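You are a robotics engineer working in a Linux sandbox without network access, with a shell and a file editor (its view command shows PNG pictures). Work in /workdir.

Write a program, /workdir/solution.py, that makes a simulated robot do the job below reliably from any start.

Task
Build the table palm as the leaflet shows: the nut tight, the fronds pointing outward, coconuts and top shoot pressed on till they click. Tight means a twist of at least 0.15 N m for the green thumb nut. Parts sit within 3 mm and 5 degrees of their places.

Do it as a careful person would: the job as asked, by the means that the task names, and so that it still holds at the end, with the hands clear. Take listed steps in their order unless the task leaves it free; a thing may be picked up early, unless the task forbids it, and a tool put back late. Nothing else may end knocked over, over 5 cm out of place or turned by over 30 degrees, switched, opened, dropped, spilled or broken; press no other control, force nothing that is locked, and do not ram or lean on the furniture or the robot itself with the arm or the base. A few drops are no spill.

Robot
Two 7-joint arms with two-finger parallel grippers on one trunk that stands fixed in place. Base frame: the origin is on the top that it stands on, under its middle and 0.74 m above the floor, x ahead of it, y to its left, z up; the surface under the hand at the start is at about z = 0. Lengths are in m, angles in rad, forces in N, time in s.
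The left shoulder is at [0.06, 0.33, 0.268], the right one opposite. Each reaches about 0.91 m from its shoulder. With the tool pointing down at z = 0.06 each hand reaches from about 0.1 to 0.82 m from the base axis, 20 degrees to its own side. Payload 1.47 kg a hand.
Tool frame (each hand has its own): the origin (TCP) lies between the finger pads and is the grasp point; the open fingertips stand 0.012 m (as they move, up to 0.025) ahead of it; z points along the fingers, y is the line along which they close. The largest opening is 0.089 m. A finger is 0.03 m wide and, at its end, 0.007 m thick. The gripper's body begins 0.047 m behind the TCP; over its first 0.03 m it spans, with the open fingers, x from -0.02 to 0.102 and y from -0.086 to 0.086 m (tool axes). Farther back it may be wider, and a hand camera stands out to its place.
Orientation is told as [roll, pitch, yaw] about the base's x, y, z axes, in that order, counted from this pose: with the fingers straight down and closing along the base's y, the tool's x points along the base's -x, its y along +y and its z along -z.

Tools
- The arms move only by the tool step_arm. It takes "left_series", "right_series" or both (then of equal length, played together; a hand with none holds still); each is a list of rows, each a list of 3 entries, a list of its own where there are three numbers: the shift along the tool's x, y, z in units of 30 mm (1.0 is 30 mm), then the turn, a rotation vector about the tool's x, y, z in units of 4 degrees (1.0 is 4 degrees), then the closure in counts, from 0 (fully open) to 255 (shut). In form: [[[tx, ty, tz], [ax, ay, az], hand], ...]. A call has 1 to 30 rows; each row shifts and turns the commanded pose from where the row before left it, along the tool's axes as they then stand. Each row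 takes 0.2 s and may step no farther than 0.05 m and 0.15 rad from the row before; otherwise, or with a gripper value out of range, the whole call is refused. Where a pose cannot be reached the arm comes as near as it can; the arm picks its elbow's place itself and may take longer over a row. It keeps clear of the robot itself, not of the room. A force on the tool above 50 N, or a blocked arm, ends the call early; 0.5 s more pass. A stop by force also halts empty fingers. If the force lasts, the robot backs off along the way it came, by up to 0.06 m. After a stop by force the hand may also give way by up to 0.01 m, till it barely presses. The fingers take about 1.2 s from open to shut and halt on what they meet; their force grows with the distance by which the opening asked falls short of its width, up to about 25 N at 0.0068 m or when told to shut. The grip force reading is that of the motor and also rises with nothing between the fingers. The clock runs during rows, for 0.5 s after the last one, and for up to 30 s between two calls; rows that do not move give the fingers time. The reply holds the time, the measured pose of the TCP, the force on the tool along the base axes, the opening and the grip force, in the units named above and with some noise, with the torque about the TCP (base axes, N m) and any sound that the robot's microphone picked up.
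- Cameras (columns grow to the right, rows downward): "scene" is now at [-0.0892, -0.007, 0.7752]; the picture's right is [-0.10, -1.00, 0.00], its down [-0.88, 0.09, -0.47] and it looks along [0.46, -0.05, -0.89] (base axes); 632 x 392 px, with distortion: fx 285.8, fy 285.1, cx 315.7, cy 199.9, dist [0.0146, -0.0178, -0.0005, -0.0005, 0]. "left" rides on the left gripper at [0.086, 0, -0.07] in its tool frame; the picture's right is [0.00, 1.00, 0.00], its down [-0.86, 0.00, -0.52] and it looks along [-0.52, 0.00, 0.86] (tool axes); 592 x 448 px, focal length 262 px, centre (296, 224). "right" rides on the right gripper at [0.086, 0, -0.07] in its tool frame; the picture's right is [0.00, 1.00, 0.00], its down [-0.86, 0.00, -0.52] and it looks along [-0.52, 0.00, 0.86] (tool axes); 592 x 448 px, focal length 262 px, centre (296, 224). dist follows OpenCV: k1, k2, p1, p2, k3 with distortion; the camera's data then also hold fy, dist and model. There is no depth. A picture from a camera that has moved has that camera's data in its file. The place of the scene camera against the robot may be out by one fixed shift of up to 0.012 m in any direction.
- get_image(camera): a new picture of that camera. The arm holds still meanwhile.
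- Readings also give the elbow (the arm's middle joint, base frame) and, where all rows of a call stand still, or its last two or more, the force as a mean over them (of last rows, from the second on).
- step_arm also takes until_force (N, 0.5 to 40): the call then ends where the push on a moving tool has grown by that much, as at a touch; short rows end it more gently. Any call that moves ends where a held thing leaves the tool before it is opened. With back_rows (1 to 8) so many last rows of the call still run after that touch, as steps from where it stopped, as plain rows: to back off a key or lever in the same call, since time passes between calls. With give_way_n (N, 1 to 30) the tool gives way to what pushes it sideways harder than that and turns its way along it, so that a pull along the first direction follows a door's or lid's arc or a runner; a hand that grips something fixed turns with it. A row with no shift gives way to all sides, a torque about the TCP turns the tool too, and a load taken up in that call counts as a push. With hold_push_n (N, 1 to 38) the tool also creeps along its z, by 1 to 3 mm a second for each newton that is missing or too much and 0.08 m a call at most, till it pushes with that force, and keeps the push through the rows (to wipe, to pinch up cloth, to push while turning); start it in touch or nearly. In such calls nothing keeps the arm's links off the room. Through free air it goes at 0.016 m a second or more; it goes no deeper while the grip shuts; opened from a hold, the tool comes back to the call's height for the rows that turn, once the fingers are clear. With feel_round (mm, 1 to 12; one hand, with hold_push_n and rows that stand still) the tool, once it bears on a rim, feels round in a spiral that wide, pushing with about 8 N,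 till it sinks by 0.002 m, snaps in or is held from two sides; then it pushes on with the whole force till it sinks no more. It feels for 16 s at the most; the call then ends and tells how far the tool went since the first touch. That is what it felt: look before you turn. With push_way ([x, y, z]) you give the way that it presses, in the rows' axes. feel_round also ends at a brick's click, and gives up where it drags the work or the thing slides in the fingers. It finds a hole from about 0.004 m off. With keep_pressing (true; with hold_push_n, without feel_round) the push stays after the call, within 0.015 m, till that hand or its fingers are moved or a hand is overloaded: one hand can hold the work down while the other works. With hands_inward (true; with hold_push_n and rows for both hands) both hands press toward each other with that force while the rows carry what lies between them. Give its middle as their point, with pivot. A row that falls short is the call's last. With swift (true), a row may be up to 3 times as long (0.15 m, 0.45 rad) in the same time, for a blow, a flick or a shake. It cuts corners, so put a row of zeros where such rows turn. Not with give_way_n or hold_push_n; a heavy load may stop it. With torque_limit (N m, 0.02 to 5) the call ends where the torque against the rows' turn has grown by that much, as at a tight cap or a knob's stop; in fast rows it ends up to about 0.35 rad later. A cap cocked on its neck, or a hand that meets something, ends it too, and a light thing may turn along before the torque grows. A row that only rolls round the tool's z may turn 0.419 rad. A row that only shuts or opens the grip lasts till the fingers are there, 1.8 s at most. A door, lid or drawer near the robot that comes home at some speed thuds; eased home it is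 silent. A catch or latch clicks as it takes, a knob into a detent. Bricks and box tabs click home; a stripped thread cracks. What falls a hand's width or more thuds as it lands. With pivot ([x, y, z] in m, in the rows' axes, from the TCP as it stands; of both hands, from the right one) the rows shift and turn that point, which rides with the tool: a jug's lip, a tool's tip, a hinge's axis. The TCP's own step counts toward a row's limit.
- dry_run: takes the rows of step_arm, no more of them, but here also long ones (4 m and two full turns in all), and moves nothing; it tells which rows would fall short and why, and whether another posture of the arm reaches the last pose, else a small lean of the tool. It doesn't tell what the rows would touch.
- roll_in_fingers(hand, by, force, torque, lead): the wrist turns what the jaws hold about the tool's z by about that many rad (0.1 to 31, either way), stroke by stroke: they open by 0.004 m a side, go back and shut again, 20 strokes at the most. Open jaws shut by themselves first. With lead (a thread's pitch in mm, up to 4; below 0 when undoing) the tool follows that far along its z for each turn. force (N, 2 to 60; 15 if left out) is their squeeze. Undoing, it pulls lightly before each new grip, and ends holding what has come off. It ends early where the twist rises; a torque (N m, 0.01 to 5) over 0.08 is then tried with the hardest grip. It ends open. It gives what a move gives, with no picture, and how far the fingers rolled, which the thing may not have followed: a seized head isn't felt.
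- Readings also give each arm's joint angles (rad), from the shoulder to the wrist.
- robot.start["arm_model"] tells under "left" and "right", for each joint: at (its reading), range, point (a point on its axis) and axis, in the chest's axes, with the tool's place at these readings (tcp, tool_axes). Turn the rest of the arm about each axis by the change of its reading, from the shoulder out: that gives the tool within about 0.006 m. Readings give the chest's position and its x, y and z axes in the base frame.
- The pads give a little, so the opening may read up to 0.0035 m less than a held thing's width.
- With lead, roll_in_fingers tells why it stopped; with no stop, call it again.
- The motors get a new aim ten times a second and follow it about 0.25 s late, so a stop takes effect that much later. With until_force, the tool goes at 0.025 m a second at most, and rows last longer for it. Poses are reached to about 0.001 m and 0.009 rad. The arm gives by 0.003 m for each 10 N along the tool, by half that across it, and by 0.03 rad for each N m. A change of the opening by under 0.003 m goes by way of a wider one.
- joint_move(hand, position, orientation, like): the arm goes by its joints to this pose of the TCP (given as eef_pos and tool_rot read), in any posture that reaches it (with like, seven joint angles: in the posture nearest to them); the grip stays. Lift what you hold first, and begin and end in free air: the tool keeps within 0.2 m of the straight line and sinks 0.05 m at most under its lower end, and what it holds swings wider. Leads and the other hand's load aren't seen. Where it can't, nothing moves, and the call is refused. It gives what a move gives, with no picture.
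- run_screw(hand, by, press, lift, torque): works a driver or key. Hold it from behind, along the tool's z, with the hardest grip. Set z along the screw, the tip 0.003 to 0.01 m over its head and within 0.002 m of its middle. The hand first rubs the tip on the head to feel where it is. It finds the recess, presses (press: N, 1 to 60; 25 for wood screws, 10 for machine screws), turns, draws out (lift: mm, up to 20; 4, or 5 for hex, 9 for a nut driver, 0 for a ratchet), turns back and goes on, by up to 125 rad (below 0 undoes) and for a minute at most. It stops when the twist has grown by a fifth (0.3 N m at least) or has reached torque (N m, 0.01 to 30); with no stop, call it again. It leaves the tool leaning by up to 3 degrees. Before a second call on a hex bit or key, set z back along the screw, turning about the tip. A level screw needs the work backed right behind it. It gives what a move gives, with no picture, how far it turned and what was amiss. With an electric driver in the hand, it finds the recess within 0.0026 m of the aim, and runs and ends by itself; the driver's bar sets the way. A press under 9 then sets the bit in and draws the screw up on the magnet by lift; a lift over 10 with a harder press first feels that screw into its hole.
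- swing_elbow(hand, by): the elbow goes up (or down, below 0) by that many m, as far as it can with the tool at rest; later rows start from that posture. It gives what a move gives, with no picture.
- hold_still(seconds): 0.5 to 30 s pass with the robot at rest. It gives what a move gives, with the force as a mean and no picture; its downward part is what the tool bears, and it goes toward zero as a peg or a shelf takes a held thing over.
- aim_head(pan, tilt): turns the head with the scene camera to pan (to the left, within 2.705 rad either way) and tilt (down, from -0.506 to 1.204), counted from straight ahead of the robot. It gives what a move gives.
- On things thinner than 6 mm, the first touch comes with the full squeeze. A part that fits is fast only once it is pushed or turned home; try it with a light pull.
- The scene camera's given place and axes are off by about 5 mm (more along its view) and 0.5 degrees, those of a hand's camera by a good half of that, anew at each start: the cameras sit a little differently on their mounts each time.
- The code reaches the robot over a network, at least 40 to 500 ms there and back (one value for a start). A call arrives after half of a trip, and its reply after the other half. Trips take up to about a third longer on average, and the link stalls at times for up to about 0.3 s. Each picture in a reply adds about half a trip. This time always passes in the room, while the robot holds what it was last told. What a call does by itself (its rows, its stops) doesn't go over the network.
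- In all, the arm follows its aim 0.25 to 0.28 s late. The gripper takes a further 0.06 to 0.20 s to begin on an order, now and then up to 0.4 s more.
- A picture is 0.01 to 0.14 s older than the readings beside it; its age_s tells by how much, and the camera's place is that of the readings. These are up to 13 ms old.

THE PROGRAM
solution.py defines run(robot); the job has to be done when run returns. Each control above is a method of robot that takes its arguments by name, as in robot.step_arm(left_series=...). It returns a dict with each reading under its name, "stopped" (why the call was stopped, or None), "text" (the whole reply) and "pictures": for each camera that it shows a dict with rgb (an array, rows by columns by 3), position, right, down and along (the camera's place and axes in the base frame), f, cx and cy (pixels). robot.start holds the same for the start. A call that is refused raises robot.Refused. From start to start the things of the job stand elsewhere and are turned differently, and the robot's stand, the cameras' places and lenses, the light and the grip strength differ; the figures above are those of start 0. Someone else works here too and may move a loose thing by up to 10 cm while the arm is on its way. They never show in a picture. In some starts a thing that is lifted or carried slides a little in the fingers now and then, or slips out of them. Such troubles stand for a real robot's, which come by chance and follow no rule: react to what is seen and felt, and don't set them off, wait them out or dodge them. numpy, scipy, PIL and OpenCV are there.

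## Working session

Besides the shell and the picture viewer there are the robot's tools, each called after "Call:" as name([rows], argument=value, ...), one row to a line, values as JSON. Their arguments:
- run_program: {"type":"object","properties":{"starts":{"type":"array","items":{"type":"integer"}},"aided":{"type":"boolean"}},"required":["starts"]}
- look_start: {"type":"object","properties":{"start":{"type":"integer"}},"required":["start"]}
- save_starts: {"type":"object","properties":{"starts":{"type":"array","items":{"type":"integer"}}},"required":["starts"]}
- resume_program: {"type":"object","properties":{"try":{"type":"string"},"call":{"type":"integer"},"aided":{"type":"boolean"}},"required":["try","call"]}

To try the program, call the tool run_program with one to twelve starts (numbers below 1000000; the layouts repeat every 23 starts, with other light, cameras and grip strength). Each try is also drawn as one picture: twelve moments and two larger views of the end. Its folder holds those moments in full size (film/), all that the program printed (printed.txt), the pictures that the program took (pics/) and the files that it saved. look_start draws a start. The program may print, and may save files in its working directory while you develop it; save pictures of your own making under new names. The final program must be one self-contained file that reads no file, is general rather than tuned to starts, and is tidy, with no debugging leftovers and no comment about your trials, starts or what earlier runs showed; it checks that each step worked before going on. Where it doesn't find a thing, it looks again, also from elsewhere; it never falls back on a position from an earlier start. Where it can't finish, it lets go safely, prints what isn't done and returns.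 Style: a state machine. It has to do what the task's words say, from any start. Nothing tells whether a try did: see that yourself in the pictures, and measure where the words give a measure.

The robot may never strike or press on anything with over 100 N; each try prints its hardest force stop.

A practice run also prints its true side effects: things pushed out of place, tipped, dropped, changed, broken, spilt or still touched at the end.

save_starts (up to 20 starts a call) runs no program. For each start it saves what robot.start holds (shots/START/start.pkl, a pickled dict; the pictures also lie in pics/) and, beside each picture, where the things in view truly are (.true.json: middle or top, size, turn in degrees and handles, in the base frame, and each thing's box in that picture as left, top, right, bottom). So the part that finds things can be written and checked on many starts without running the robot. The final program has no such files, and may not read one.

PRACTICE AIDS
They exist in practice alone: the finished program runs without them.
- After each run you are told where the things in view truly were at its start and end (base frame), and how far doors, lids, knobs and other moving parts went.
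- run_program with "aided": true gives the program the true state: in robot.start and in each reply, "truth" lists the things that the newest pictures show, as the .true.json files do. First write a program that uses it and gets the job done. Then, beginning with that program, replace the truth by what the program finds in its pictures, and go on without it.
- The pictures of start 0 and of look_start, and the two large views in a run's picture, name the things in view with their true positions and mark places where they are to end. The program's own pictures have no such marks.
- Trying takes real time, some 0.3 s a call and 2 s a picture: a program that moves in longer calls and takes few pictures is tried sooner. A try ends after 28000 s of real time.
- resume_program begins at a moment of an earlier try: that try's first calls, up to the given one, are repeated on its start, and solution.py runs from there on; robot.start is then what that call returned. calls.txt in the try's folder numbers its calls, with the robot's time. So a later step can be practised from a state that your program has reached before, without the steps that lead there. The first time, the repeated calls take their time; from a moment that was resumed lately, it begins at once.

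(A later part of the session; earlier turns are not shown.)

```bash
cd /workdir/dev; cat src/j_plan.py
```

```text
# ---------------------------------------------------------------- ways to hold a part

@dataclass(eq=False)
class Grip:
    """Where the fingers close on a shape (mm, degrees): about `centre`, along the y axis as turned by `axes`.

    The fingertips go `depth` past the centre but stay above `floor`; `slides` move them along the tool's x.
    As they close, the fingers may right the part by one of the `rolls`."""
    centre: tuple
    width: float
    floor: float
    tilts: tuple
    slides: tuple = (0,)
    spin_step: float = 15
    depth: float = 6
    mounts: bool = True
    cost: float = 0.0
    axes: np.ndarray = field(default_factory=turn)
    rolls: tuple = (0,)


def carrying(centre, width, spin_step=30, slides=(0,), **more):
    """A grip from any side that serves to move or turn a part, but not to mount it."""
    return Grip(centre, width, 1.8, tuple(range(-180, 180, 15)), slides, spin_step, mounts=False, **more)


LEANING = tuple(range(-30, 61, 10))
HOPELESS = 40  # a cost from which on a plan is only a last resort
GRIPS = {
    **{ring: [Grip((0, 0, 11.4), width, 1.8, (-27, -31, -35, -37, 54), (-9, 3, 6), 30),
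              carrying((0, 0, 11.4), width / np.cos(15 * DEG), 15)]
       for ring, width in zip(RINGS, (50.2, 42.2, 34.8))},
    COLLAR: [Grip((0, 0, 20), 21.6, 11, (0, -12, 12, -24, 24, -34, 45), (-7, 0, 7), depth=8),
             carrying((0, 0, 20), 21.6), carrying((0, 0, 4), 69.6, depth=4)],
    CROWN: [Grip((0, 0, 21), 28, 15.8, (0, -10, 10, -22, 22, -34, 34), (-9, -4, 0, 4, 9)),
            carrying((0, 0, 7), 84.8, cost=2)],
    NUT: [Grip((0, 0, 13), 25.2, 3, (0,), depth=7), carrying((0, 0, 13), 25.2, 15, (-8, 0, 8), depth=4)],
    COCONUT: [Grip((0, 0, 16), 20.4, 9.5, LEANING, (-7, 0, 7)), carrying((0, 0, 16), 20.4, 15)],
    SHOOT: [Grip((0, 0, 30), 19, 9, LEANING, (-7, 0, 7), 60, 10), carrying((0, 0, 8), 13.6, 15, (-9, 0, 9)),
            carrying((0, 0, 34), 19, 60, (-9, 0, 9))],
    FROND: [Grip((-1, 0, 31), 5.8, 0, (-32, 32), (-10, 10), 180, 3, rolls=(0, -16, 16)),
            Grip((0, 0, 23), 9.2, 14.5, (-10, 0, 10), (0,), 180, 7, cost=HOPELESS),
            carrying((0, 0, 16), 5.8, 180, (-9, 0, 9), depth=5, rolls=(0, -22, 22)),
            carrying((53, 0, 44.2), 8, 180, axes=turn(y=5 * DEG) @ turn(x=-90 * DEG), cost=0.3, rolls=(0, -20, 20)),
            carrying((53, 0, 42), 31.4, 180, cost=1.5),
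            carrying((0, 0, 18), 15.8, 180, (-9, -5, 5, 9), axes=turn(z=90 * DEG), cost=1.5)]}
UNSEEN_BULK = {FROND: [np.vstack([grid((x,), (-width, width), heights) for x, width, heights in (
    (0, 0.1, (28, 31)), (10, 2.9, (31, 33.5)), (18, 5.3, (34, 38)), (34, 10.2, (40, 43)))]) * MM]}


@dataclass(eq=False)
class Hold:
    """A pose of the tool in a part's frame. Holds of one family differ only by the part's symmetry."""
    grip: Grip
    pose: np.ndarray
    cost: float
    family: tuple
    opening: float = 0.0
    misread: np.ndarray = None
    merit: float = 0.0
    failures: int = 0
    astray: bool = False

    @property
    def width(self):
        return self.grip.width * MM

    @property
    def centre(self):
        return np.multiply(self.grip.centre, MM)

    def agrees_with(self, gap):
        return max(self.width - 7 * MM, 2 * MM) < gap < self.width + 6.5 * MM

    def load(self, shape):
        """Points all over the part, in the tool's frame; if it has gone astray, wherever it may have swung to."""
        centre, points = (carry(inverse(self.pose), points) for points in (self.centre, skin(shape.solids, 0.01)))
        swings = (-70, -35, 0, 35, 70) if self.astray else (0,)
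        return np.vstack([centre + carry(turn(y=swing * DEG), points - centre) for swing in swings])


def holds(grip, lying=None):
    """The ways to apply a grip, the fingertips as deep as its floor and the table under a part `lying` so allow."""
    found, width = [], grip.width * MM
    corners = grid((-0.0155, 0.0155), (-width / 2 - 0.007, width / 2 + 0.007), (0,))
    origin = shift(*np.multiply(grip.centre, MM)) @ grip.axes
    for spun, tilt in itertools.product(np.arange(0, 360, grip.spin_step), grip.tilts):
        centred = origin @ tool_pose((0, 0, 0), spun * DEG, tilt * DEG)
        limits, awkward = [(centred, grip.floor * MM)] if centred[2, 2] < -0.3 else [], 0.0
        if lying is not None:
            world = lying @ centred
            if world[2, 2] > -0.4 or abs(world[2, 1]) > 0.45:
                continue
            limits.append((world, 1.8 * MM))
            awkward = 1.2 * (1 + world[2, 2]) + 3 * abs(world[2, 1])
        for slide in grip.slides:
            ends = corners - (slide * MM, 0, 0)
            depth = min([grip.depth * MM] + [(carry(pose, ends)[:, 2].min() - floor) / -pose[2, 2] for pose, floor in limits])
            if depth > 1.4 * MM:
                cost = grip.cost + 0.25 * (grip.depth - depth / MM) + 0.03 * abs(slide) + awkward
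                family = (grip.centre, grip.mounts, tilt, slide, spun if grip.spin_step == 180 else 0)
                found.append(Hold(grip, centred @ shift(-slide * MM, 0, depth - fingertip(width)), cost, family))
    return found


@lru_cache(maxsize=None)
def shape_points(shape):
    return skin(shape.solids + UNSEEN_BULK.get(shape, []), 2.5 * MM)


def points_of(parts):
    return np.vstack([np.zeros((0, 3))] + [carry(part.pose, shape_points(part.shape)) for part in parts])


def hand_distance(tool, gap, points, way=(0, 0, 0), enough=5 * MM):
    """About how near the hand comes to these points, at this pose and while it moves straight from it by `way`."""
    local = np.float32(tool[:3, :3].T) @ np.float32(points - tool[:3, 3]).T
    nearest = enough
    for solid in hand_solids(round(gap, 4)):
        swept = np.vstack([solid, solid + way @ tool[:3, :3]])
        near = local
        for axis, low, high in zip(range(3), swept.min(0) - enough, swept.max(0) + enough):
            near = near[:, (near[axis] > low) & (near[axis] < high)]
        if near.size:
            faces = ConvexHull(swept).equations
            nearest = min(nearest, (faces[:, :3] @ near + faces[:, 3:]).max(0).min())
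        if nearest < 0:
            break
    return nearest


def fits(shape, hold):
    """Whether the fingers reach the gripped faces without meeting the rest of the part."""
    return hand_distance(hold.pose, hold.width + 1.2 * MM, shape_points(shape)) > 0


def hands_agree(giving, taking):
    """Whether two hands can hold a part together, and each draw straight back from it."""
    if angle_between(giving.pose[:3, 2], taking.pose[:3, 2]) < 55 * DEG:
        return False
    for moving, resting in ((taking, giving), (giving, taking)):
        points = carry(resting.pose, np.vstack(hand_points(round(resting.width, 3))))
        for gap in (moving.width, min(moving.width + WIDE, OPEN)):
            if hand_distance(moving.pose, gap, points, -STAND_OFF * moving.pose[:3, 2]) < 3.5 * MM:
                return False
    return True


# ---------------------------------------------------------------- planning a part's way to its seat

WIDE, NARROW, STAND_OFF, FAR_OFF = 14 * MM, 7 * MM, 40 * MM, 110 * MM
MOST_CHANGES, ROOMY = 3, 8 * MM


def way_up(tool):
    """The steepest way up on which the pads slide along what lies between them."""
    return unit(UP - tool[2, 1] * tool[:3, 1])


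@dataclass(eq=False)
class Step:
    """Take, put down, hand over or mount: by which arm and hold, where the part is then, and what follows."""
    kind: str
    cost: float
    arm: Arm
    hold: Hold
    pose: np.ndarray
    then: "Step" = None
    way_out: np.ndarray = None
    room: float = ROOMY

    @property
    def tool(self):
        return self.pose @ self.hold.pose

    @property
    def length(self):
        return 1 + (self.then.length if self.then else 0)

    def followed_by(self, step):
        self.then, self.cost = step, self.cost + step.cost
        return self

    def repeats(self, other):
        change = difference(self.tool, other.tool)
        return self.arm is other.arm and norm(change[:3]) < 0.03 and norm(change[3:]) < 30 * DEG

    def likeness(self, other):
        return (0.4 * (self.arm is other.arm) + 1.5 * self.repeats(other) + 0.4 * (self.hold.grip is other.hold.grip)
                + 0.8 * (self.hold.family == other.hold.family))


def cheapest(steps):
    return min(filter(None, steps), key=lambda step: step.cost, default=None)


def simplest(plans):
    """The first of the plans that is not hopeless; if all are, the best of them."""
    best = None
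    for plan in plans:
        best = cheapest([best, plan])
        if best and best.cost < HOPELESS:
            break
    return best


class Planner:
    """Finds the steps that bring a part to one of these seats or, with no seats, to a free place on the table."""

    def __init__(self, table, part, seats=()):
        self.table, self.part, self.shape, self.seats = table, part, part.shape, np.array(seats)
        self.others = [other for other in table.parts if other is not part]
        self.built = [other for other in self.others if other.state == "built"]
        self.ground = Relief(table.clutter, table.feet)
        self.loose, self.all = table.relief(part, *self.built), table.relief(part)
        self.known = {}

    def first_step(self):
        return simplest(self.take(self.part.pose, changes) for changes in range(MOST_CHANGES + 1))

    def next_step(self, arm, hold):
        return simplest(self.onward(arm, hold, changes) for changes in range(MOST_CHANGES + 1))

    def ease(self):
        """2 if the part can be taken with room to spare, 1 if only just, 0 if not at all."""
        ease = 0
        for step in self.takes(self.part.pose):
            ease = 1 + (step.room > ROOMY / 2)
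            if ease == 2:
                break
        return ease

    def remembered(self, key, work, *arguments):
            self.known[key] = work(*arguments)

    def burdened(self, step):
        """The step, made dearer by its likeness to those that have failed, and hopeless if it has failed twice."""
        failures = [failed for failed in self.part.failures if failed.kind == step.kind]
        step.cost += sum(map(step.likeness, failures)) + HOPELESS * (sum(map(step.repeats, failures)) // 2)
        return step

    def surroundings(self, pose):
        points = np.vstack([points_of(self.others), skin([TRUNK_PLATE], 0.005)])
        return points[norm(points[:, :2] - pose[:2, 3]) < 0.3]

    def clear_way(self, step, lying):
        """Finds the opening and the way by which the hand gets to the part `lying` so, and out with it."""
        tool, hold, own = step.tool, step.hold, carry(lying, shape_points(self.shape))
        near = self.remembered(lying.tobytes(), self.surroundings, lying)
        gaps = [min(hold.width + play, OPEN) for play in (WIDE, NARROW)]
        ways = STAND_OFF * way_up(tool), -0.05 * tool[:3, 2], -FAR_OFF * tool[:3, 2], FAR_OFF * way_up(tool)
        for (narrow, gap), (number, way) in itertools.product(enumerate(gaps), enumerate(ways)):
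            passed = np.array([shift(*share * way) @ tool for share in np.linspace(0, 1, 5)])
            if (self.ground.hand_clearance(passed, gap).min() > 0
                    and (own[:, 2].min() > 0.04 or self.all.clearance(own + way, 0) > 0)
                    and self.all.hand_clearance(passed[-1:], gap)[0] > 0
                    and hand_distance(tool, gap, own, way) > 1 * MM and hand_distance(tool, gap, near, way) > 1.2 * MM
                    and np.isfinite(self.table.judge(step.arm, passed[-1:], gap, self.all)[0])):
                hold.opening, step.way_out = gap, way
                step.room = hand_distance(tool, gap, near[near[:, 2] > 0.12], way, ROOMY)
                step.cost += 0.8 * narrow + 0.5 * number + 0.1 * ((ROOMY - step.room) / MM) ** 2
                return True
        return False

    def takes(self, lying, mounting_only=False):
        """Yields the ways to take the part `lying` so: the best of each family and arm, best first."""
        options, plugged = [], lying[2, 2] > np.cos(6 * DEG)
        for grip in GRIPS[self.shape]:
            for roll in grip.rolls if grip.mounts or not mounting_only else ():
                centre = shift(*np.multiply(grip.centre, MM))
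                pose = lying @ centre @ turn(x=roll * DEG) @ inverse(centre)
                if roll and (plugged or carry(pose, self.shape.corners)[:, 2].min() < -5 * MM):
                    continue
                applied = [hold for hold in holds(grip, pose) if fits(self.shape, hold)]
                for arm in self.table.arms if applied else ():
                    tools = pose @ np.array([hold.pose for hold in applied])
                    costs = self.table.judge(arm, tools, applied[0].width + NARROW, self.ground)
                    costs += (0.3 if grip.mounts else 0.1) * abs(roll) + 3 * (arm.postures(shift(z=0.2) @ tools)[1] < 0)
                    options += [self.burdened(Step("take", cost + hold.cost, arm, copy.copy(hold), pose))
                                for cost, hold in zip(costs, applied) if np.isfinite(cost)]
        served = set()
        for step in sorted(options, key=lambda option: option.cost):
            if (step.arm, step.hold.family) not in served and self.clear_way(step, lying):
                served.add((step.arm, step.hold.family))
                yield step

    def take(self, pose, changes):
        """The best take from which the part gets there with so many changes of hold."""
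        best, successes = None, 0
        for step in self.takes(pose, len(self.seats) and not changes):
            if best and (step.cost > best.cost + 1 and step.room == ROOMY or successes > (2 if changes else 12)):
                break
            onward = self.remembered((step.arm, step.hold.family, changes), self.onward, step.arm, step.hold, changes)
            if onward:
                best, successes = cheapest([best, step.followed_by(onward)]), successes + 1
        return best

    def onward(self, arm, hold, changes):
        if not len(self.seats):
            return self.put_down(arm, hold)
        if not changes:
            return self.mount(arm, hold) if hold.grip.mounts else None
        return cheapest([self.put_down(arm, hold, changes), self.hand_over(arm, hold, changes)])

    def mount(self, arm, hold):
        tools = self.seats @ hold.pose
        above = shift(z=ROD_TOP + 0.03 - min(self.seats[0][2, 3], 0.17))
        costs = self.table.judge(arm, tools, hold.width + NARROW, self.loose)
        costs = (costs + self.table.judge(arm, above @ tools, hold.width, self.loose)) / 2 + 1.5 * (1 + tools[:, 2, 2])
        if self.shape is FROND:
            leaves = carry(self.seats, FROND.middle)
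            costs += sum(3 * np.maximum(1 - norm(leaves[:, :2] - other.middle[:2]) / 0.16, 0)
                         for other in self.others if other.state == "loose")
        points = self.remembered("built", points_of, self.built)
        steps = [self.burdened(Step("mount", cost, arm, hold, seat)) for cost, seat in zip(costs, self.seats)
                 if np.isfinite(cost)]
        best = None
        for step in sorted(steps, key=lambda option: option.cost):
            if best and best.cost <= step.cost:
                break
            room = hand_distance(step.tool, hold.width, points, 0.03 * UP, 6 * MM)
            if room > 0:
                room = min(room, 1 * MM + hand_distance(step.tool, hold.width + NARROW, points, 0.03 * UP))
            if room > (2 * MM if hold.misread is None else 0.5 * MM):
                step.cost += 0.12 * (6 - room / MM) ** 2
                best = cheapest([best, step])
        return best

    def free_spots(self):
        """Clear places on the table, near the palm but not under its fronds."""
        blocked = (np.maximum(self.all.heights, self.all.columns) > 0) | ~self.table.top
        room = ndimage.distance_transform_edt(~blocked) * CELL - self.shape.radius
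        spots = MAP_CORNER + (np.argwhere(room[::5, ::5] > 0.012) * 5 + 0.5) * CELL
        distances = norm(spots - self.built[0].pose[:2, 3])
        costs = np.abs(distances - 0.27) * np.where(distances < 0.27, 8, 2) + 30 * np.maximum(0.06 - room[cells(spots)], 0)
        costs += sum(15 * np.maximum(0.27 - norm(spots - arm.shoulder[:2]), 0) for arm in self.table.arms)
        chosen = []
        for spot in spots[np.argsort(costs)]:
            if len(chosen) < 6 and all(norm(spot - other) > 0.1 for other in chosen):
                chosen.append(spot)
        return chosen

    def put_down(self, arm, hold, changes=0):
        """Where to put the part down so that it can be taken better; with no `changes`, just anywhere."""
        hand = carry(hold.pose, np.vstack(hand_solids(round(hold.width + NARROW, 4))))
        symmetry = self.shape.period or 15 * DEG
        for rest in self.shape.rests:
            downs = [carry(turn(z=angle), unit(np.array(rest, float))) for angle in np.arange(0, 6.28, symmetry)]
            down = max(downs, key=lambda down: down @ hold.pose[:3, 2] - 3 * abs(down @ hold.pose[:3, 1]))
            lie = self.shape.resting(down)
            if (rest is IN_RACK or down @ hold.pose[:3, 2] < 0.4 or abs(down @ hold.pose[:3, 1]) > 0.45
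                    or carry(lie, hand)[:, 2].min() < 0.8 * MM):
                continue
            for order, spot in enumerate(self.remembered("spots", self.free_spots)):
                poses = np.array([shift(*spot) @ turn(z=yaw * DEG) @ lie for yaw in range(0, 360, 20)])
                costs = self.table.judge(arm, poses @ hold.pose, hold.width + NARROW, self.all) + 0.2 * order
                steps = [self.burdened(Step("put down", cost + 1, arm, hold, pose))
                         for cost, pose in zip(costs, poses) if np.isfinite(cost)]
                for step in sorted(steps, key=lambda option: option.cost)[:3]:
                    if not changes:
                        return step
                    again = self.remembered((step.pose.tobytes(), changes), self.take, step.pose, changes - 1)
                    if again:
                        return step.followed_by(again)
                if steps and (changes > 1 or order > 2):
                    break
        return None

    def hand_over(self, arm, hold, changes):
        if self.shape is COCONUT:
            return None
        other, steps = self.table.other(arm), []
        for taking in self.remembered("in the air", self.holds_in_the_air):
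            if len(steps) < 3 and (taking.grip.mounts or changes > 1) and hands_agree(hold, taking):
                onward = self.remembered((other, taking.family, changes - 1), self.onward, other, taking, changes - 1)
                meeting = onward and self.meeting(arm, hold, taking)
                if meeting:
                    steps.append(self.burdened(meeting.followed_by(onward)))
        return cheapest(steps)

    def holds_in_the_air(self):
        found = []
        for hold in sorted((hold for grip in GRIPS[self.shape] for hold in holds(grip)), key=lambda hold: hold.cost):
            hold.opening = min(hold.width + WIDE, OPEN)
            if fits(self.shape, hold) and hand_distance(hold.pose, hold.opening, shape_points(self.shape),
                                                        -STAND_OFF * hold.pose[:3, 2]) > 1.5 * MM:
                found.append(hold)
        return found

    def meeting(self, arm, giving, taking):
        """Where in the air one arm best holds the part for the other."""
        other, one, two = self.table.other(arm), giving.pose[:3, 2], taking.pose[:3, 2]
        across = unit(one - two)
        between = unit(one + two) if norm(one + two) > 0.1 else unit(np.cross(across, giving.pose[:3, 1] + 0.01))
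        level = frame(axes=Rotation.align_vectors([(0, -arm.outward, 0), (0, 0, -1)], [across, between])[0].as_matrix())
        poses = np.array([shift(*place) @ turn(z=yaw * DEG) @ turn(x=lean * DEG) @ turn(y=swing * DEG) @ level
                          @ shift(*-self.shape.middle)
                          for place in grid((0.3, 0.4, 0.5), (0,), (0.25, 0.36))
                          for yaw in (-30, 0, 30) for lean in (-20, 0, 20) for swing in range(-90, 91, 30)])
        costs = np.zeros(len(poses))
        for back, (hand, hold) in itertools.product((0, FAR_OFF), ((arm, giving), (other, taking))):
            left = np.isfinite(costs)
            if not left.any():
                return None
            tools = poses[left] @ hold.pose @ shift(z=-back)
            costs[left] += self.table.judge(hand, tools, OPEN, self.all) / 2 + 1.5 * np.maximum(tools[:, 2, 2] + 0.4, 0)
            costs[left] += np.where(self.all.hand_clearance(tools, OPEN) < 0.04, np.inf, 0)
        best = costs.argmin()
        if np.isinf(costs[best]):
            return None
        step = Step("hand over", costs[best] + 2 + taking.cost, other, copy.copy(taking), poses[best])
        step.way_out = -STAND_OFF * step.tool[:3, 2]
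        return step
```

```bash
cd /workdir/dev; cat src/e_fit.py src/f_parts.py src/k_hold.py src/l_palm.py
```

```text
# ---------------------------------------------------------------- fitting shapes to pictures

@dataclass(eq=False)
class Shape:
    """A thing made of convex solids, with the rims of its holes (marks) and its white dots (spots).

    It looks the same after a turn of `period` about its z (0: after any); `rests` are the sides it can lie on."""
    name: str
    solids: list
    hue: tuple = (0, 0)
    marks: list = field(default_factory=list)
    spots: np.ndarray = field(default_factory=lambda: np.zeros((0, 3)))
    period: float = 0.0
    rests: list = field(default_factory=list)

    @cached_property
    def corners(self):
        return np.vstack(self.solids)

    @cached_property
    def middle(self):
        return (self.corners.min(0) + self.corners.max(0)) / 2

    @cached_property
    def radius(self):
        return norm(self.corners - self.middle).max()

    @cached_property
    def faces(self):
        return [np.unique(ConvexHull(solid).equations.round(7), axis=0) for solid in self.solids]

    def resting(self, down):
        """The pose in which it lies on the table with `down` downward and its middle over the origin."""
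        pose = frame(axes=Rotation.align_vectors([(0, 0, -1)], [down])[0].as_matrix())
        level = RACK_FLOOR * (down is IN_RACK) - carry(pose, self.corners)[:, 2].min()
        return shift(*-carry(pose, self.middle)[:2], level) @ pose

    @cached_property
    def lies(self):
        """For each of its rests, the poses that look different, a few degrees apart."""
        poses = []
        for down in self.rests:
            period = self.period if abs(down[2]) == 1 and not any(down[:2]) else 360 * DEG
            step = min(0.0032 / self.radius + 3 * DEG, 20 * DEG)
            yaws = np.linspace(0, period, int(period / step) + 1, endpoint=False)
            poses.append([turn(z=yaw) @ self.resting(down) for yaw in yaws])
        return poses

    def likeness(self, hues):
        """How much each of these hues is like the thing's own, from 0 to 1."""
        own = np.array(self.hue, np.float32)
        strength = norm(own)
        along, across = hues @ own / strength, hues @ np.float32([own[1], -own[0]]) / strength
        askew = across / (0.07 + 0.22 * np.maximum(along, 0.5 * strength))
        return np.exp(-0.5 * askew ** 2) * np.interp((along + 0.08) / strength, [0.35, 0.65, 2.0, 3.0], [0, 1, 1, 0])

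    def hides(self, points, eye):
        """Which points (in the shape's frame) the shape itself hides from the eye."""
        hidden = np.zeros(len(points), bool)
        for faces in self.faces:
            closing = (points - eye) @ faces[:, :3].T
            share = -(faces[:, :3] @ eye + faces[:, 3] + 0.3 * MM) / np.where(closing == 0, 1e-12, closing)
            enter = np.where(closing <= 0, share, -np.inf).max(1)
            leave = np.where(closing > 0, share, np.inf).min(1)
            hidden |= (enter < leave) & (enter < 1) & (leave > 0)
        return hidden

    def outline(self, view, pose, spacing=1.5, marks=True):
        """Points along the silhouette and the visible marks, with their outward normals in the picture."""
        loops = [solid[cv2.convexHull(view.project(carry(pose, solid)).astype(np.float32), returnPoints=False)[:, 0]]
                 for solid in self.solids]
        outer = sum(map(len, loops))
        loops += self.marks if marks else []
        starts, ends = np.vstack(loops), np.vstack([np.roll(loop, -1, 0) for loop in loops])
        sides = view.project(carry(pose, ends)) - view.project(carry(pose, starts))
        lengths = np.minimum(norm(sides), 600)
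        travelled = np.arange(spacing / 2, lengths.sum() - 1e-6, spacing)
        side = np.searchsorted(np.cumsum(lengths), travelled)
        share = 1 - (np.cumsum(lengths)[side] - travelled) / lengths[side]
        points = starts[side] + (ends - starts)[side] * share[:, None]
        normals = unit(sides[side] @ [[0, -1], [1, 0]])
        is_outer = side < outer
        keep = np.ones(len(points), bool)
        if len(self.solids) > 1 and len(points):
            covered = np.zeros(view.rgb.shape[:2], np.uint8)
            for solid in self.solids:
                view.paint(covered, carry(pose, solid), 255)
            keep = ~is_outer | (sample(covered, view.project(carry(pose, points)) + 1.6 * normals) < 150)
        if not is_outer.all():
            keep[~is_outer] = ~self.hides(points[~is_outer], carry(inverse(pose), view.eye))
        return points[keep], normals[keep], is_outer[keep]

    def seen_spots(self, view, pose):
        if not len(self.spots):
            return self.spots
        spots = self.spots[~self.hides(self.spots, carry(inverse(pose), view.eye))]
        return spots[view.shows(view.project(carry(pose, spots)))]


def shifted(view, pixels, reach):
    """Flat indices of these pixels under every shift of up to `reach`."""
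    width, height = view.size
    columns, rows = np.rint(pixels).astype(int).T[..., None] + np.arange(-reach, reach + 1)
    return np.clip(rows, 0, height - 1)[:, :, None] * width + np.clip(columns, 0, width - 1)[:, None, :]


def edge_evidence(view, likeness, pixels, normals, reach):
    """For each shift of an outline by up to `reach` pixels: how well it lies on edges with the right colour inside."""
    direction = np.rint(heading(normals) / (np.pi / 8)).astype(int) % 8
    edges = view.edges.ravel()[shifted(view, pixels, reach) + direction[:, None, None] * view.size.prod()]
    inside = 255 if likeness is None else likeness.ravel()[shifted(view, pixels - 1.2 * normals, reach)]
    return (edges.astype(np.uint16) * inside).sum(0, dtype=np.int32) / 255 ** 2 / max(len(pixels), 1)


def evidence(shape, pose, view, reach, count=90):
    """How well the picture bears a pose out (0 to about 1), for each shift by up to `reach` pixels."""
    size = shape.radius * view.focal / max(view.local(carry(pose, shape.middle))[2], 0.03)
    points, normals, outer = shape.outline(view, pose, max(1.5, 6 * size / count))
    pixels = view.project(carry(pose, points))
    if not (outer & view.shows(pixels)).sum() > 0.25 * outer.sum():
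        return np.zeros((2 * reach + 1,) * 2)
    outer, inner = outer & view.shows(pixels), ~outer & view.shows(pixels)
    total = edge_evidence(view, view.likeness(shape), pixels[outer], normals[outer], reach)
    if inner.sum() > 3:
        total *= 0.85 + 0.4 * edge_evidence(view, None, pixels[inner], normals[inner], reach)
    spots = shape.seen_spots(view, pose)
    if len(spots):
        brightness = view.sparkle.ravel()[shifted(view, view.project(carry(pose, spots)), reach)]
        total *= 0.9 + 0.4 * np.clip(brightness / 5, 0, 1).mean(0)
    return total


def nearest_edges(view, pixels, normals, reach):
    """How far along each normal the likeliest edge lies, and how strong it is."""
    steps = np.arange(-reach - 0.75, reach + 0.76, 0.25)
    profiles = sample(view.colour, pixels[:, None] + normals[:, None] * steps[:, None])
    slopes, steps = norm(profiles[:, 4:] - profiles[:, :-4]), steps[2:-2]
    peaks = (slopes[:, 1:-1] >= slopes[:, 2:]) & (slopes[:, 1:-1] >= slopes[:, :-2])
    merit = peaks * np.sqrt(slopes[:, 1:-1]) * np.exp(-0.5 * (steps[1:-1] / reach) ** 2)
    best = merit.argmax(1) + 1
    before, here, after = (slopes[np.arange(len(pixels)), best + k] for k in (-1, 0, 1))
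    offsets = steps[best] + 0.25 * np.clip((after - before) / (2 * (2 * here - before - after) + 1e-6), -1, 1)
    return offsets, here * (merit.max(1) > 0)


def matches(shape, pose, view, reach, free=None):
    """Points of the shape, the pixels that they belong at, the directions in which these hold, and weights."""
    free = view.free if free is None else free
    points, normals, _ = shape.outline(view, pose)
    found = [(np.zeros((0, 3)), np.zeros((0, 2)), np.zeros((0, 2)), np.zeros(0))]
    if len(points):
        pixels = view.project(carry(pose, points))
        offsets, strength = nearest_edges(view, pixels, normals, reach)
        pixels = pixels + normals * offsets[:, None]
        found.append((points, pixels, normals, np.clip((strength - 2) / 10, 0, 1) * (sample(free, pixels) > 0)))
    spots = shape.seen_spots(view, pose)
    if len(spots) and len(view.white_spots):
        distances = norm(view.project(carry(pose, spots))[:, None] - view.white_spots)
        pixels, weights = view.white_spots[distances.argmin(1)], 3.0 * (distances.min(1) < reach + 0.5)
        found += [(spots, pixels, np.tile(axis, (len(spots), 1)), weights) for axis in np.eye(2)]
    return [np.concatenate(column) for column in zip(*found)]


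def misfit(view, pose, match):
    points, pixels, normals, weights = match
    return np.sum((view.project(carry(pose, points)) - pixels) * normals, axis=1) * weights


def solve(residuals, start, spread, scale):
    """Robust least squares for changes whose likely sizes are `spread`, going on from `start`."""
    values = np.array(start, float)
    for _ in range(3):
        errors = residuals(values)
        slopes = np.column_stack([(residuals(values + step) - errors) / 1e-5 for step in 1e-5 * np.eye(len(values))])
        slopes = slopes * spread
        weighted = slopes.T / (1 + (errors / scale) ** 2) / (4 * scale) ** 2
        normal = weighted @ slopes + np.eye(len(values))
        values -= spread * np.linalg.solve(normal, weighted @ errors + values / spread)
    return values


def refine(shape, pose, views, spread, reaches=(5, 3, 2, 1.5), pivot=None, axes=np.eye(3)):
    """The pose near the given one that fits the pictures best; `spread` is its leeway (shift, turn) along `axes`."""
    pivot = shift(*(shape.middle if pivot is None else pivot))
    start, back = pose @ pivot, inverse(pivot)
    change, spread = np.zeros(6), np.asarray(spread, float)

    def changed(values):
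        return nudged(start, np.r_[axes @ values[:3], axes @ values[3:]]) @ back

    for reach in reaches:
        found = [matches(shape, changed(change), view, reach) for view in views]

        def residuals(values):
            trial = changed(values)
            return np.concatenate([misfit(view, trial, match) for view, match in zip(views, found)])

        change = solve(residuals, change, spread, reach / 5)
    return changed(change)

# ---------------------------------------------------------------- the parts (sizes in mm, z up as built in)

UPRIGHT, UPSIDE_DOWN, ON_SIDE, IN_RACK = (0, 0, -1), (0, 0, 1), (1, 0, 0), (0.03, 0, -1)
RACK_FLOOR = 5.5 * MM
SOCKETS, SLOTS = circle(26 * MM, 8 * MM, 3), circle(30.8 * MM, 14 * MM, 6)


def turned(*profile, corners=24):
    return lathe(*profile, corners=corners) * MM


def hole(radius, z, centre=(0, 0)):
    return circle(radius * MM, z * MM, 16, centre)


def sixfold(points):
    return [carry(turn(z=k * 60 * DEG), np.array(points) * MM) for k in range(6)]


def ring_shape(name, half_width, dot_radius, colour):
    corner = half_width / np.cos(15 * DEG)
    body = carry(turn(z=15 * DEG), turned((corner, 7.2), (corner, 15.6), corners=12))
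    foot = turned((half_width - 4.5, 0), (half_width - 4.5, 7.2))
    dots = carry(turn(z=15 * DEG), circle(dot_radius, 15.9, 12) * MM)
    return Shape(name, [body, foot], colour, [hole(4.3, 15.7)], dots, 30 * DEG, [UPRIGHT, UPSIDE_DOWN, ON_SIDE])


def frond_shape():
    tab, block = grid((-5.7, 5.7), (-1.7, 1.7), (0, 12.2)), grid((-7.9, 7.9), (-2.8, 2.8), (12.2, 33.2))
    stalk = np.vstack([grid((x,), (-1.5, 1.5), (z - 1.5, z + 1.5)) for x, z in ((7.9, 32.4), (18, 39.2))])
    cuts = [np.array([(x, 0, z + 1.3), (x, width, z - droop), (x, -width, z - droop)]) for x, z, width, droop in (
        (18, 39.4, 1.5, 1), (34, 44.8, 12.3, 2.8), (53, 46.5, 15.7, 4.6), (72, 41.5, 12.8, 3.7), (89, 31.5, 5.1, 2.1),
        (101.5, 21.3, 1, 0))]
    solids = [tab, block, stalk] + [np.vstack(pair) for pair in zip(cuts, cuts[1:])]
    beads = np.array([(33.8, 0, 48.1), (53.2, 0, 49.5), (72.6, 0, 44.4), (89.6, 0, 34.6)])
    rests = [(0.2, 0, -0.98), IN_RACK, (-0.09, 0.37, 0.93), (-0.09, -0.37, 0.93), (0.1, 0.91, -0.39),
             (0.1, -0.91, -0.39)]
    return Shape("frond", [solid * MM for solid in solids], (-0.75, -0.56), [], beads * MM, 360 * DEG, rests)


RINGS = [ring_shape("large ring", 25.1, 21.5, (0.34, -0.24)),
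         ring_shape("medium ring", 21.1, 17.5, (0.47, -0.58)),
         ring_shape("small ring", 17.4, 13.5, (0.2, -0.67))]
BASE = Shape("base", [turned((62.3, 0), (62.3, 12), corners=36), turned((60, 12), (25, 23)),
                      turned((4, 23), (4, 186), (3.2, 187), corners=12)], (0.08, -0.22), rests=[UPRIGHT])
COLLAR = Shape("collar", [turned((34.8, 0), (34.8, 8), corners=36), turned((10.8, 8), (10.8, 30))], (0.28, -0.2),
               [hole(4.5, 30)] + [hole(4.0, 8, socket[:2]) for socket in SOCKETS],
               period=120 * DEG, rests=[UPRIGHT, UPSIDE_DOWN, (0.675, 0, 0.737)])
CROWN = Shape("crown", [turned((42.4, 0), (42.4, 14), corners=36), turned((14, 14), (14, 26))], (-0.75, -0.56),
              [hole(4.5, 26)] + sixfold(grid((23.4, 38.2), (-3.5, 3.5), (14,))[[0, 1, 3, 2]]),
              period=60 * DEG, rests=[UPRIGHT, UPSIDE_DOWN, (0.39, 0, 0.92)])
NUT = Shape("nut", [turned((8.6, 0), (8.6, 6.5)), turned((12.6, 6.5), (12.6, 19), (11.6, 20))], (-0.68, -0.51),
            [hole(4.4, 20)], rests=[UPRIGHT, UPSIDE_DOWN, ON_SIDE])
COCONUT = Shape("coconut", [turned((2.9, 0), (2.9, 6.5), corners=12),
                            turned((4.5, 6.5), (10, 10.9), (10.2, 20.5), (6.3, 25), (1, 28.2))], (0.3, -0.33),
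                rests=[UPRIGHT, (0.84, 0, -0.54), ON_SIDE, (0.75, 0, 0.66)])
SHOOT = Shape("top shoot", [turned((3.5, 0), (3.5, 6.5), corners=12), turned((6.8, 6.5), (6.8, 22), (3, 25))]
              + sixfold([(0, 0, 22), (4.9, 0, 30), (7.7, 0, 30), (6.4, 2.4, 30), (6.4, -2.4, 30), (10.8, 0, 44.6)]),
              (-0.4, -0.98), period=60 * DEG, rests=[UPRIGHT, (0.86, 0.5, -0.07)])
FROND = frond_shape()
KIT = {BASE: 1, RINGS[0]: 2, RINGS[1]: 2, RINGS[2]: 2, COLLAR: 1, COCONUT: 3, CROWN: 1, NUT: 1, FROND: 6, SHOOT: 1}
ROD_TOP = 0.187


# ---------------------------------------------------------------- a part in the fingers, a part in its seat

IN_FINGERS = (0.003, 0.0007, 0.003, 0.02, 0.1, 0.02)
MISREAD_AT_MOST = np.array([0, 0, 4.5 * MM, 5 * DEG, 5 * DEG, 5 * DEG])
SLIDES = [np.array([x * MM, 0, z * MM, 0, tilt * DEG, 0]) for x, z, tilt in grid((-4, 0, 4), (-6, 0, 6), (-12, 0, 12))]
IN_SEAT = (0.002, 0.002, 0.003, 0.03, 0.03, 0.1)
WIDE_REACH = (8, 5, 3, 2, 1.5)
PRESENT = 0.15


def watch_hold(shape, hold, view):
    """Brings a hold up to date from a picture of the part in the fingers.

    One picture tells little of distance and tilt, so these are read against the first picture of the hold."""
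    known = view.tool @ inverse(hold.pose) @ shift(*hold.centre)
    sight, across = unit(known[:3, 3] - view.eye), view.tool[:3, 1]
    axes = np.c_[np.cross(across, sight), across, sight]
    to_base = np.kron(np.eye(2), axes)

    def moved(change):
        return nudged(known, to_base @ change) @ shift(*-hold.centre)

    def fitted(change):
        pose = refine(shape, moved(change), [view], IN_FINGERS, pivot=hold.centre, axes=axes)
        return merit(shape, pose, [view]), difference(pose @ shift(*hold.centre), known) @ to_base

    misread = np.zeros(6) if hold.misread is None else hold.misread
    unmoved = merit(shape, moved(misread), [view])
    score, change = fitted(misread)
    in_view = max(unmoved, hold.merit) > 0
    if in_view and score < max(0.6 * hold.merit, 0.2):
        best = max((fitted(misread + slide) for slide in SLIDES), key=first)
        score, change = best if best[0] > max(score + 0.2, 0.75 * hold.merit) else (score, change)
    hold.astray = hold.merit > PRESENT and score < 0.35 * hold.merit
    dev_show("hand %.2f/%.2f" % (score, unmoved), [view], Part(shape, moved(change)))  #D
    change = (change - misread) * (in_view and score > PRESENT and not hold.astray)
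    log("in hand %.2f/%.2f/%.2f" % (score, unmoved, hold.merit), (change * np.repeat([1000, 1 / DEG], 3)).round(1))  #D
    if hold.misread is None:
        hold.misread, hold.merit = change * (np.abs(change) < MISREAD_AT_MOST), score
        change = change - hold.misread
    elif score < unmoved + 0.08 or (abs(change[0]) < 0.8 * MM and abs(change[4]) < 2 * DEG):
        change = np.clip(change, -0.8 * MM, 0.8 * MM) * (1, 1, 0, 0, 0, 0)
    hold.pose = inverse(moved(change)) @ view.tool


def sighting(part, views):
    """The pose in which the pictures show a part that should be in its seat, or None if they don't show it."""
    pose = refine(part.shape, part.pose, views, IN_SEAT, WIDE_REACH)
    score = merit(part.shape, pose, views)
    log("sighting %s %.2f" % (part.shape.name, score), (difference(pose @ shift(*part.shape.middle), part.pose @ shift(*part.shape.middle)) * np.repeat([1000, 1 / DEG], 3)).round(1))  #D
    dev_show("seat %.2f" % score, views, Part(part.shape, pose))  #D
    return pose if score > PRESENT else None


def in_place(part, pose):
    """Whether a sighted pose agrees with the part's seat. A part on the rod may have moved with the whole palm."""
    if pose is None:
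        return False
    root = np.array([0, 0, 0.015])
    offset = (carry(pose, root) - carry(part.pose, root)) * ((0.4, 0.4, 1) if part.shape in STACKED else 1)
    askew = spin(inverse(part.pose) @ pose) * (1, 1, part.shape is FROND)
    return norm(offset) < 4 * MM and norm(askew) < 8 * DEG


# ---------------------------------------------------------------- the palm

BASE_TOP = 23.8 * MM
STACKED = {**dict.fromkeys(RINGS, 16 * MM), COLLAR: 30 * MM, CROWN: 26 * MM, NUT: 20 * MM}
PLUGGED = {COCONUT: 6.5 * MM, FROND: 12.2 * MM, SHOOT: 6.5 * MM}
CLICKING = (COCONUT, SHOOT)
LEAD, TIGHT = 1.25 * MM, 0.15
DROOP = shift(z=6 * MM) @ turn(y=3.5 * DEG) @ shift(z=-6 * MM)


def shape_due(table):
    return next((shape for shape, count in KIT.items() if len(table.those("built", shape)) < count), None)


def keystone(table):
    """The highest disc of the palm, which shows where the palm stands."""
    discs = [part for part in table.those("built") if part.shape in (BASE, *RINGS, COLLAR, CROWN)]
    return max(discs or table.those("loose", BASE), key=lambda part: part.pose[2, 3])


def hole_evidence(shape, pose, views):
    """How well the pictures bear out the holes round a disc's hub."""
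    total, count = 0.0, 10
    for view in views:
        points, normals, outer = shape.outline(view, pose, 2.0)
        pixels = view.project(carry(pose, points))
        rims = ~outer & view.shows(pixels) & (norm(points[:, :2]) > 0.015)
        total += rims.sum() * edge_evidence(view, None, pixels[rims], normals[rims], 1).max()
        count += rims.sum()
    return total / count


def disc_sighting(shape, pose, views):
    """The pose in which the pictures show a disc of the palm. It may have turned on the rod by any angle."""
    pose = refine(shape, pose, views, ON_TABLE, WIDE_REACH)
    if shape in (COLLAR, CROWN):
        turns = [pose @ turn(z=angle) for angle in np.arange(-shape.period / 2, shape.period / 2, 3 * DEG)]
        score, best = max(((hole_evidence(shape, other, views), other) for other in turns), key=first)
        if score > max(hole_evidence(shape, pose, views) + 0.12, 0.3):
            pose = refine(shape, best, views, ON_TABLE, (3, 2, 1.5))
    return pose


def move_palm(table, pose, play=0.0):
    """Moves the palm so that its highest disc has this pose; a shift within `play` is that disc's alone."""
    top = keystone(table)
    way, spun = (pose - top.pose)[:2, 3], heading(pose[:, 0]) - heading(top.pose[:, 0])
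    motion = shift(*top.pose[:2, 3] + way * (norm(way) > play)) @ turn(z=spun) @ shift(*-top.pose[:2, 3])
    for part in table.those("built"):
        part.pose = motion @ part.pose
    top.pose = pose
    return motion


def free_seats(table, shape):
    """The poses in which a part of this shape can be built in next."""
    spins = [turn(z=angle * DEG) for angle in range(0, 360, 15)]
    if shape is COCONUT:
        mouths = [table.those("built", COLLAR)[0].pose @ shift(*socket) @ spun for socket in SOCKETS for spun in spins]
    elif shape is FROND:
        mouths = [table.those("built", CROWN)[0].pose @ shift(*slot) @ turn(z=heading(slot)) for slot in SLOTS]
    else:
        height = BASE_TOP + sum(STACKED.get(part.shape, 0) for part in table.those("built"))
        mouths = [shift(*table.those("built", BASE)[0].pose[:2, 3], height) @ spun for spun in spins]
    seats = [mouth @ shift(z=-PLUGGED.get(shape, 0)) for mouth in mouths]
    return [seat for seat in seats if all(norm(seat[:3, 3] - part.pose[:3, 3]) > 0.01 for part in table.those("built", shape))]


def entry_height(shape, seat):
    """How far over its seat a part first meets the palm."""
    return PLUGGED.get(shape, ROD_TOP - seat[2, 3])


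def covered_by(table, shape, seat):
    """The loose parts that would be hard or impossible to take with a part of this shape in this seat."""
    cover = Part(shape, seat, "built")
    before = {part: Planner(table, part).ease() for part in table.those("loose")
              if norm(part.middle[:2] - cover.middle[:2]) < 0.2}
    table.parts.append(cover)
    covered = {part for part, ease in before.items() if Planner(table, part).ease() < ease}
    table.parts.remove(cover)
    return covered


def pressing_pose(table, part):
    """An arm and the pose in which its shut fingertips rest on top of a part."""
    top = carry(part.pose, (0, 0, part.shape.corners[:, 2].max()))
    poses = np.array([tool_pose(top, yaw * DEG, tilt * DEG) @ shift(z=-fingertip(SHUT))
                      for yaw in range(0, 360, 15) for tilt in (0, -10, 10)])
    built = table.those("built")
    points, relief = points_of([other for other in built if other is not part]), table.relief(*built)
    awkward = [0.8 * (5 - hand_distance(shift(z=-4 * MM) @ pose, SHUT, points) / MM) + 60 * (1 + pose[2, 2]) for pose in poses]
    options = [(cost, arm, pose) for arm in table.arms
               for cost, pose in zip(table.judge(arm, poses, SHUT, relief) + awkward, poses) if np.isfinite(cost)]
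    if not options:
        raise Setback("no way to press it")
    return min(options, key=first)[1:]


def twist_range(table, arm):
    """How far either way the hand can twist about the upright line that it stands on."""
    place = arm.polar(arm.aim, arm.joints[6])
    twists = np.linspace(-2.9, 2.9, 59)
    poses = np.array([arm.from_polar(*place[:3], twist) for twist in twists])
    stretches, _ = ndimage.label(np.isfinite(table.judge(arm, poses, 0.035, table.relief(*table.those("built")))))
    nearest = np.argmin(np.abs(twists - place[3]) + 10 * (stretches == 0))
    return twists[stretches == stretches[nearest]][[0, -1]]
```

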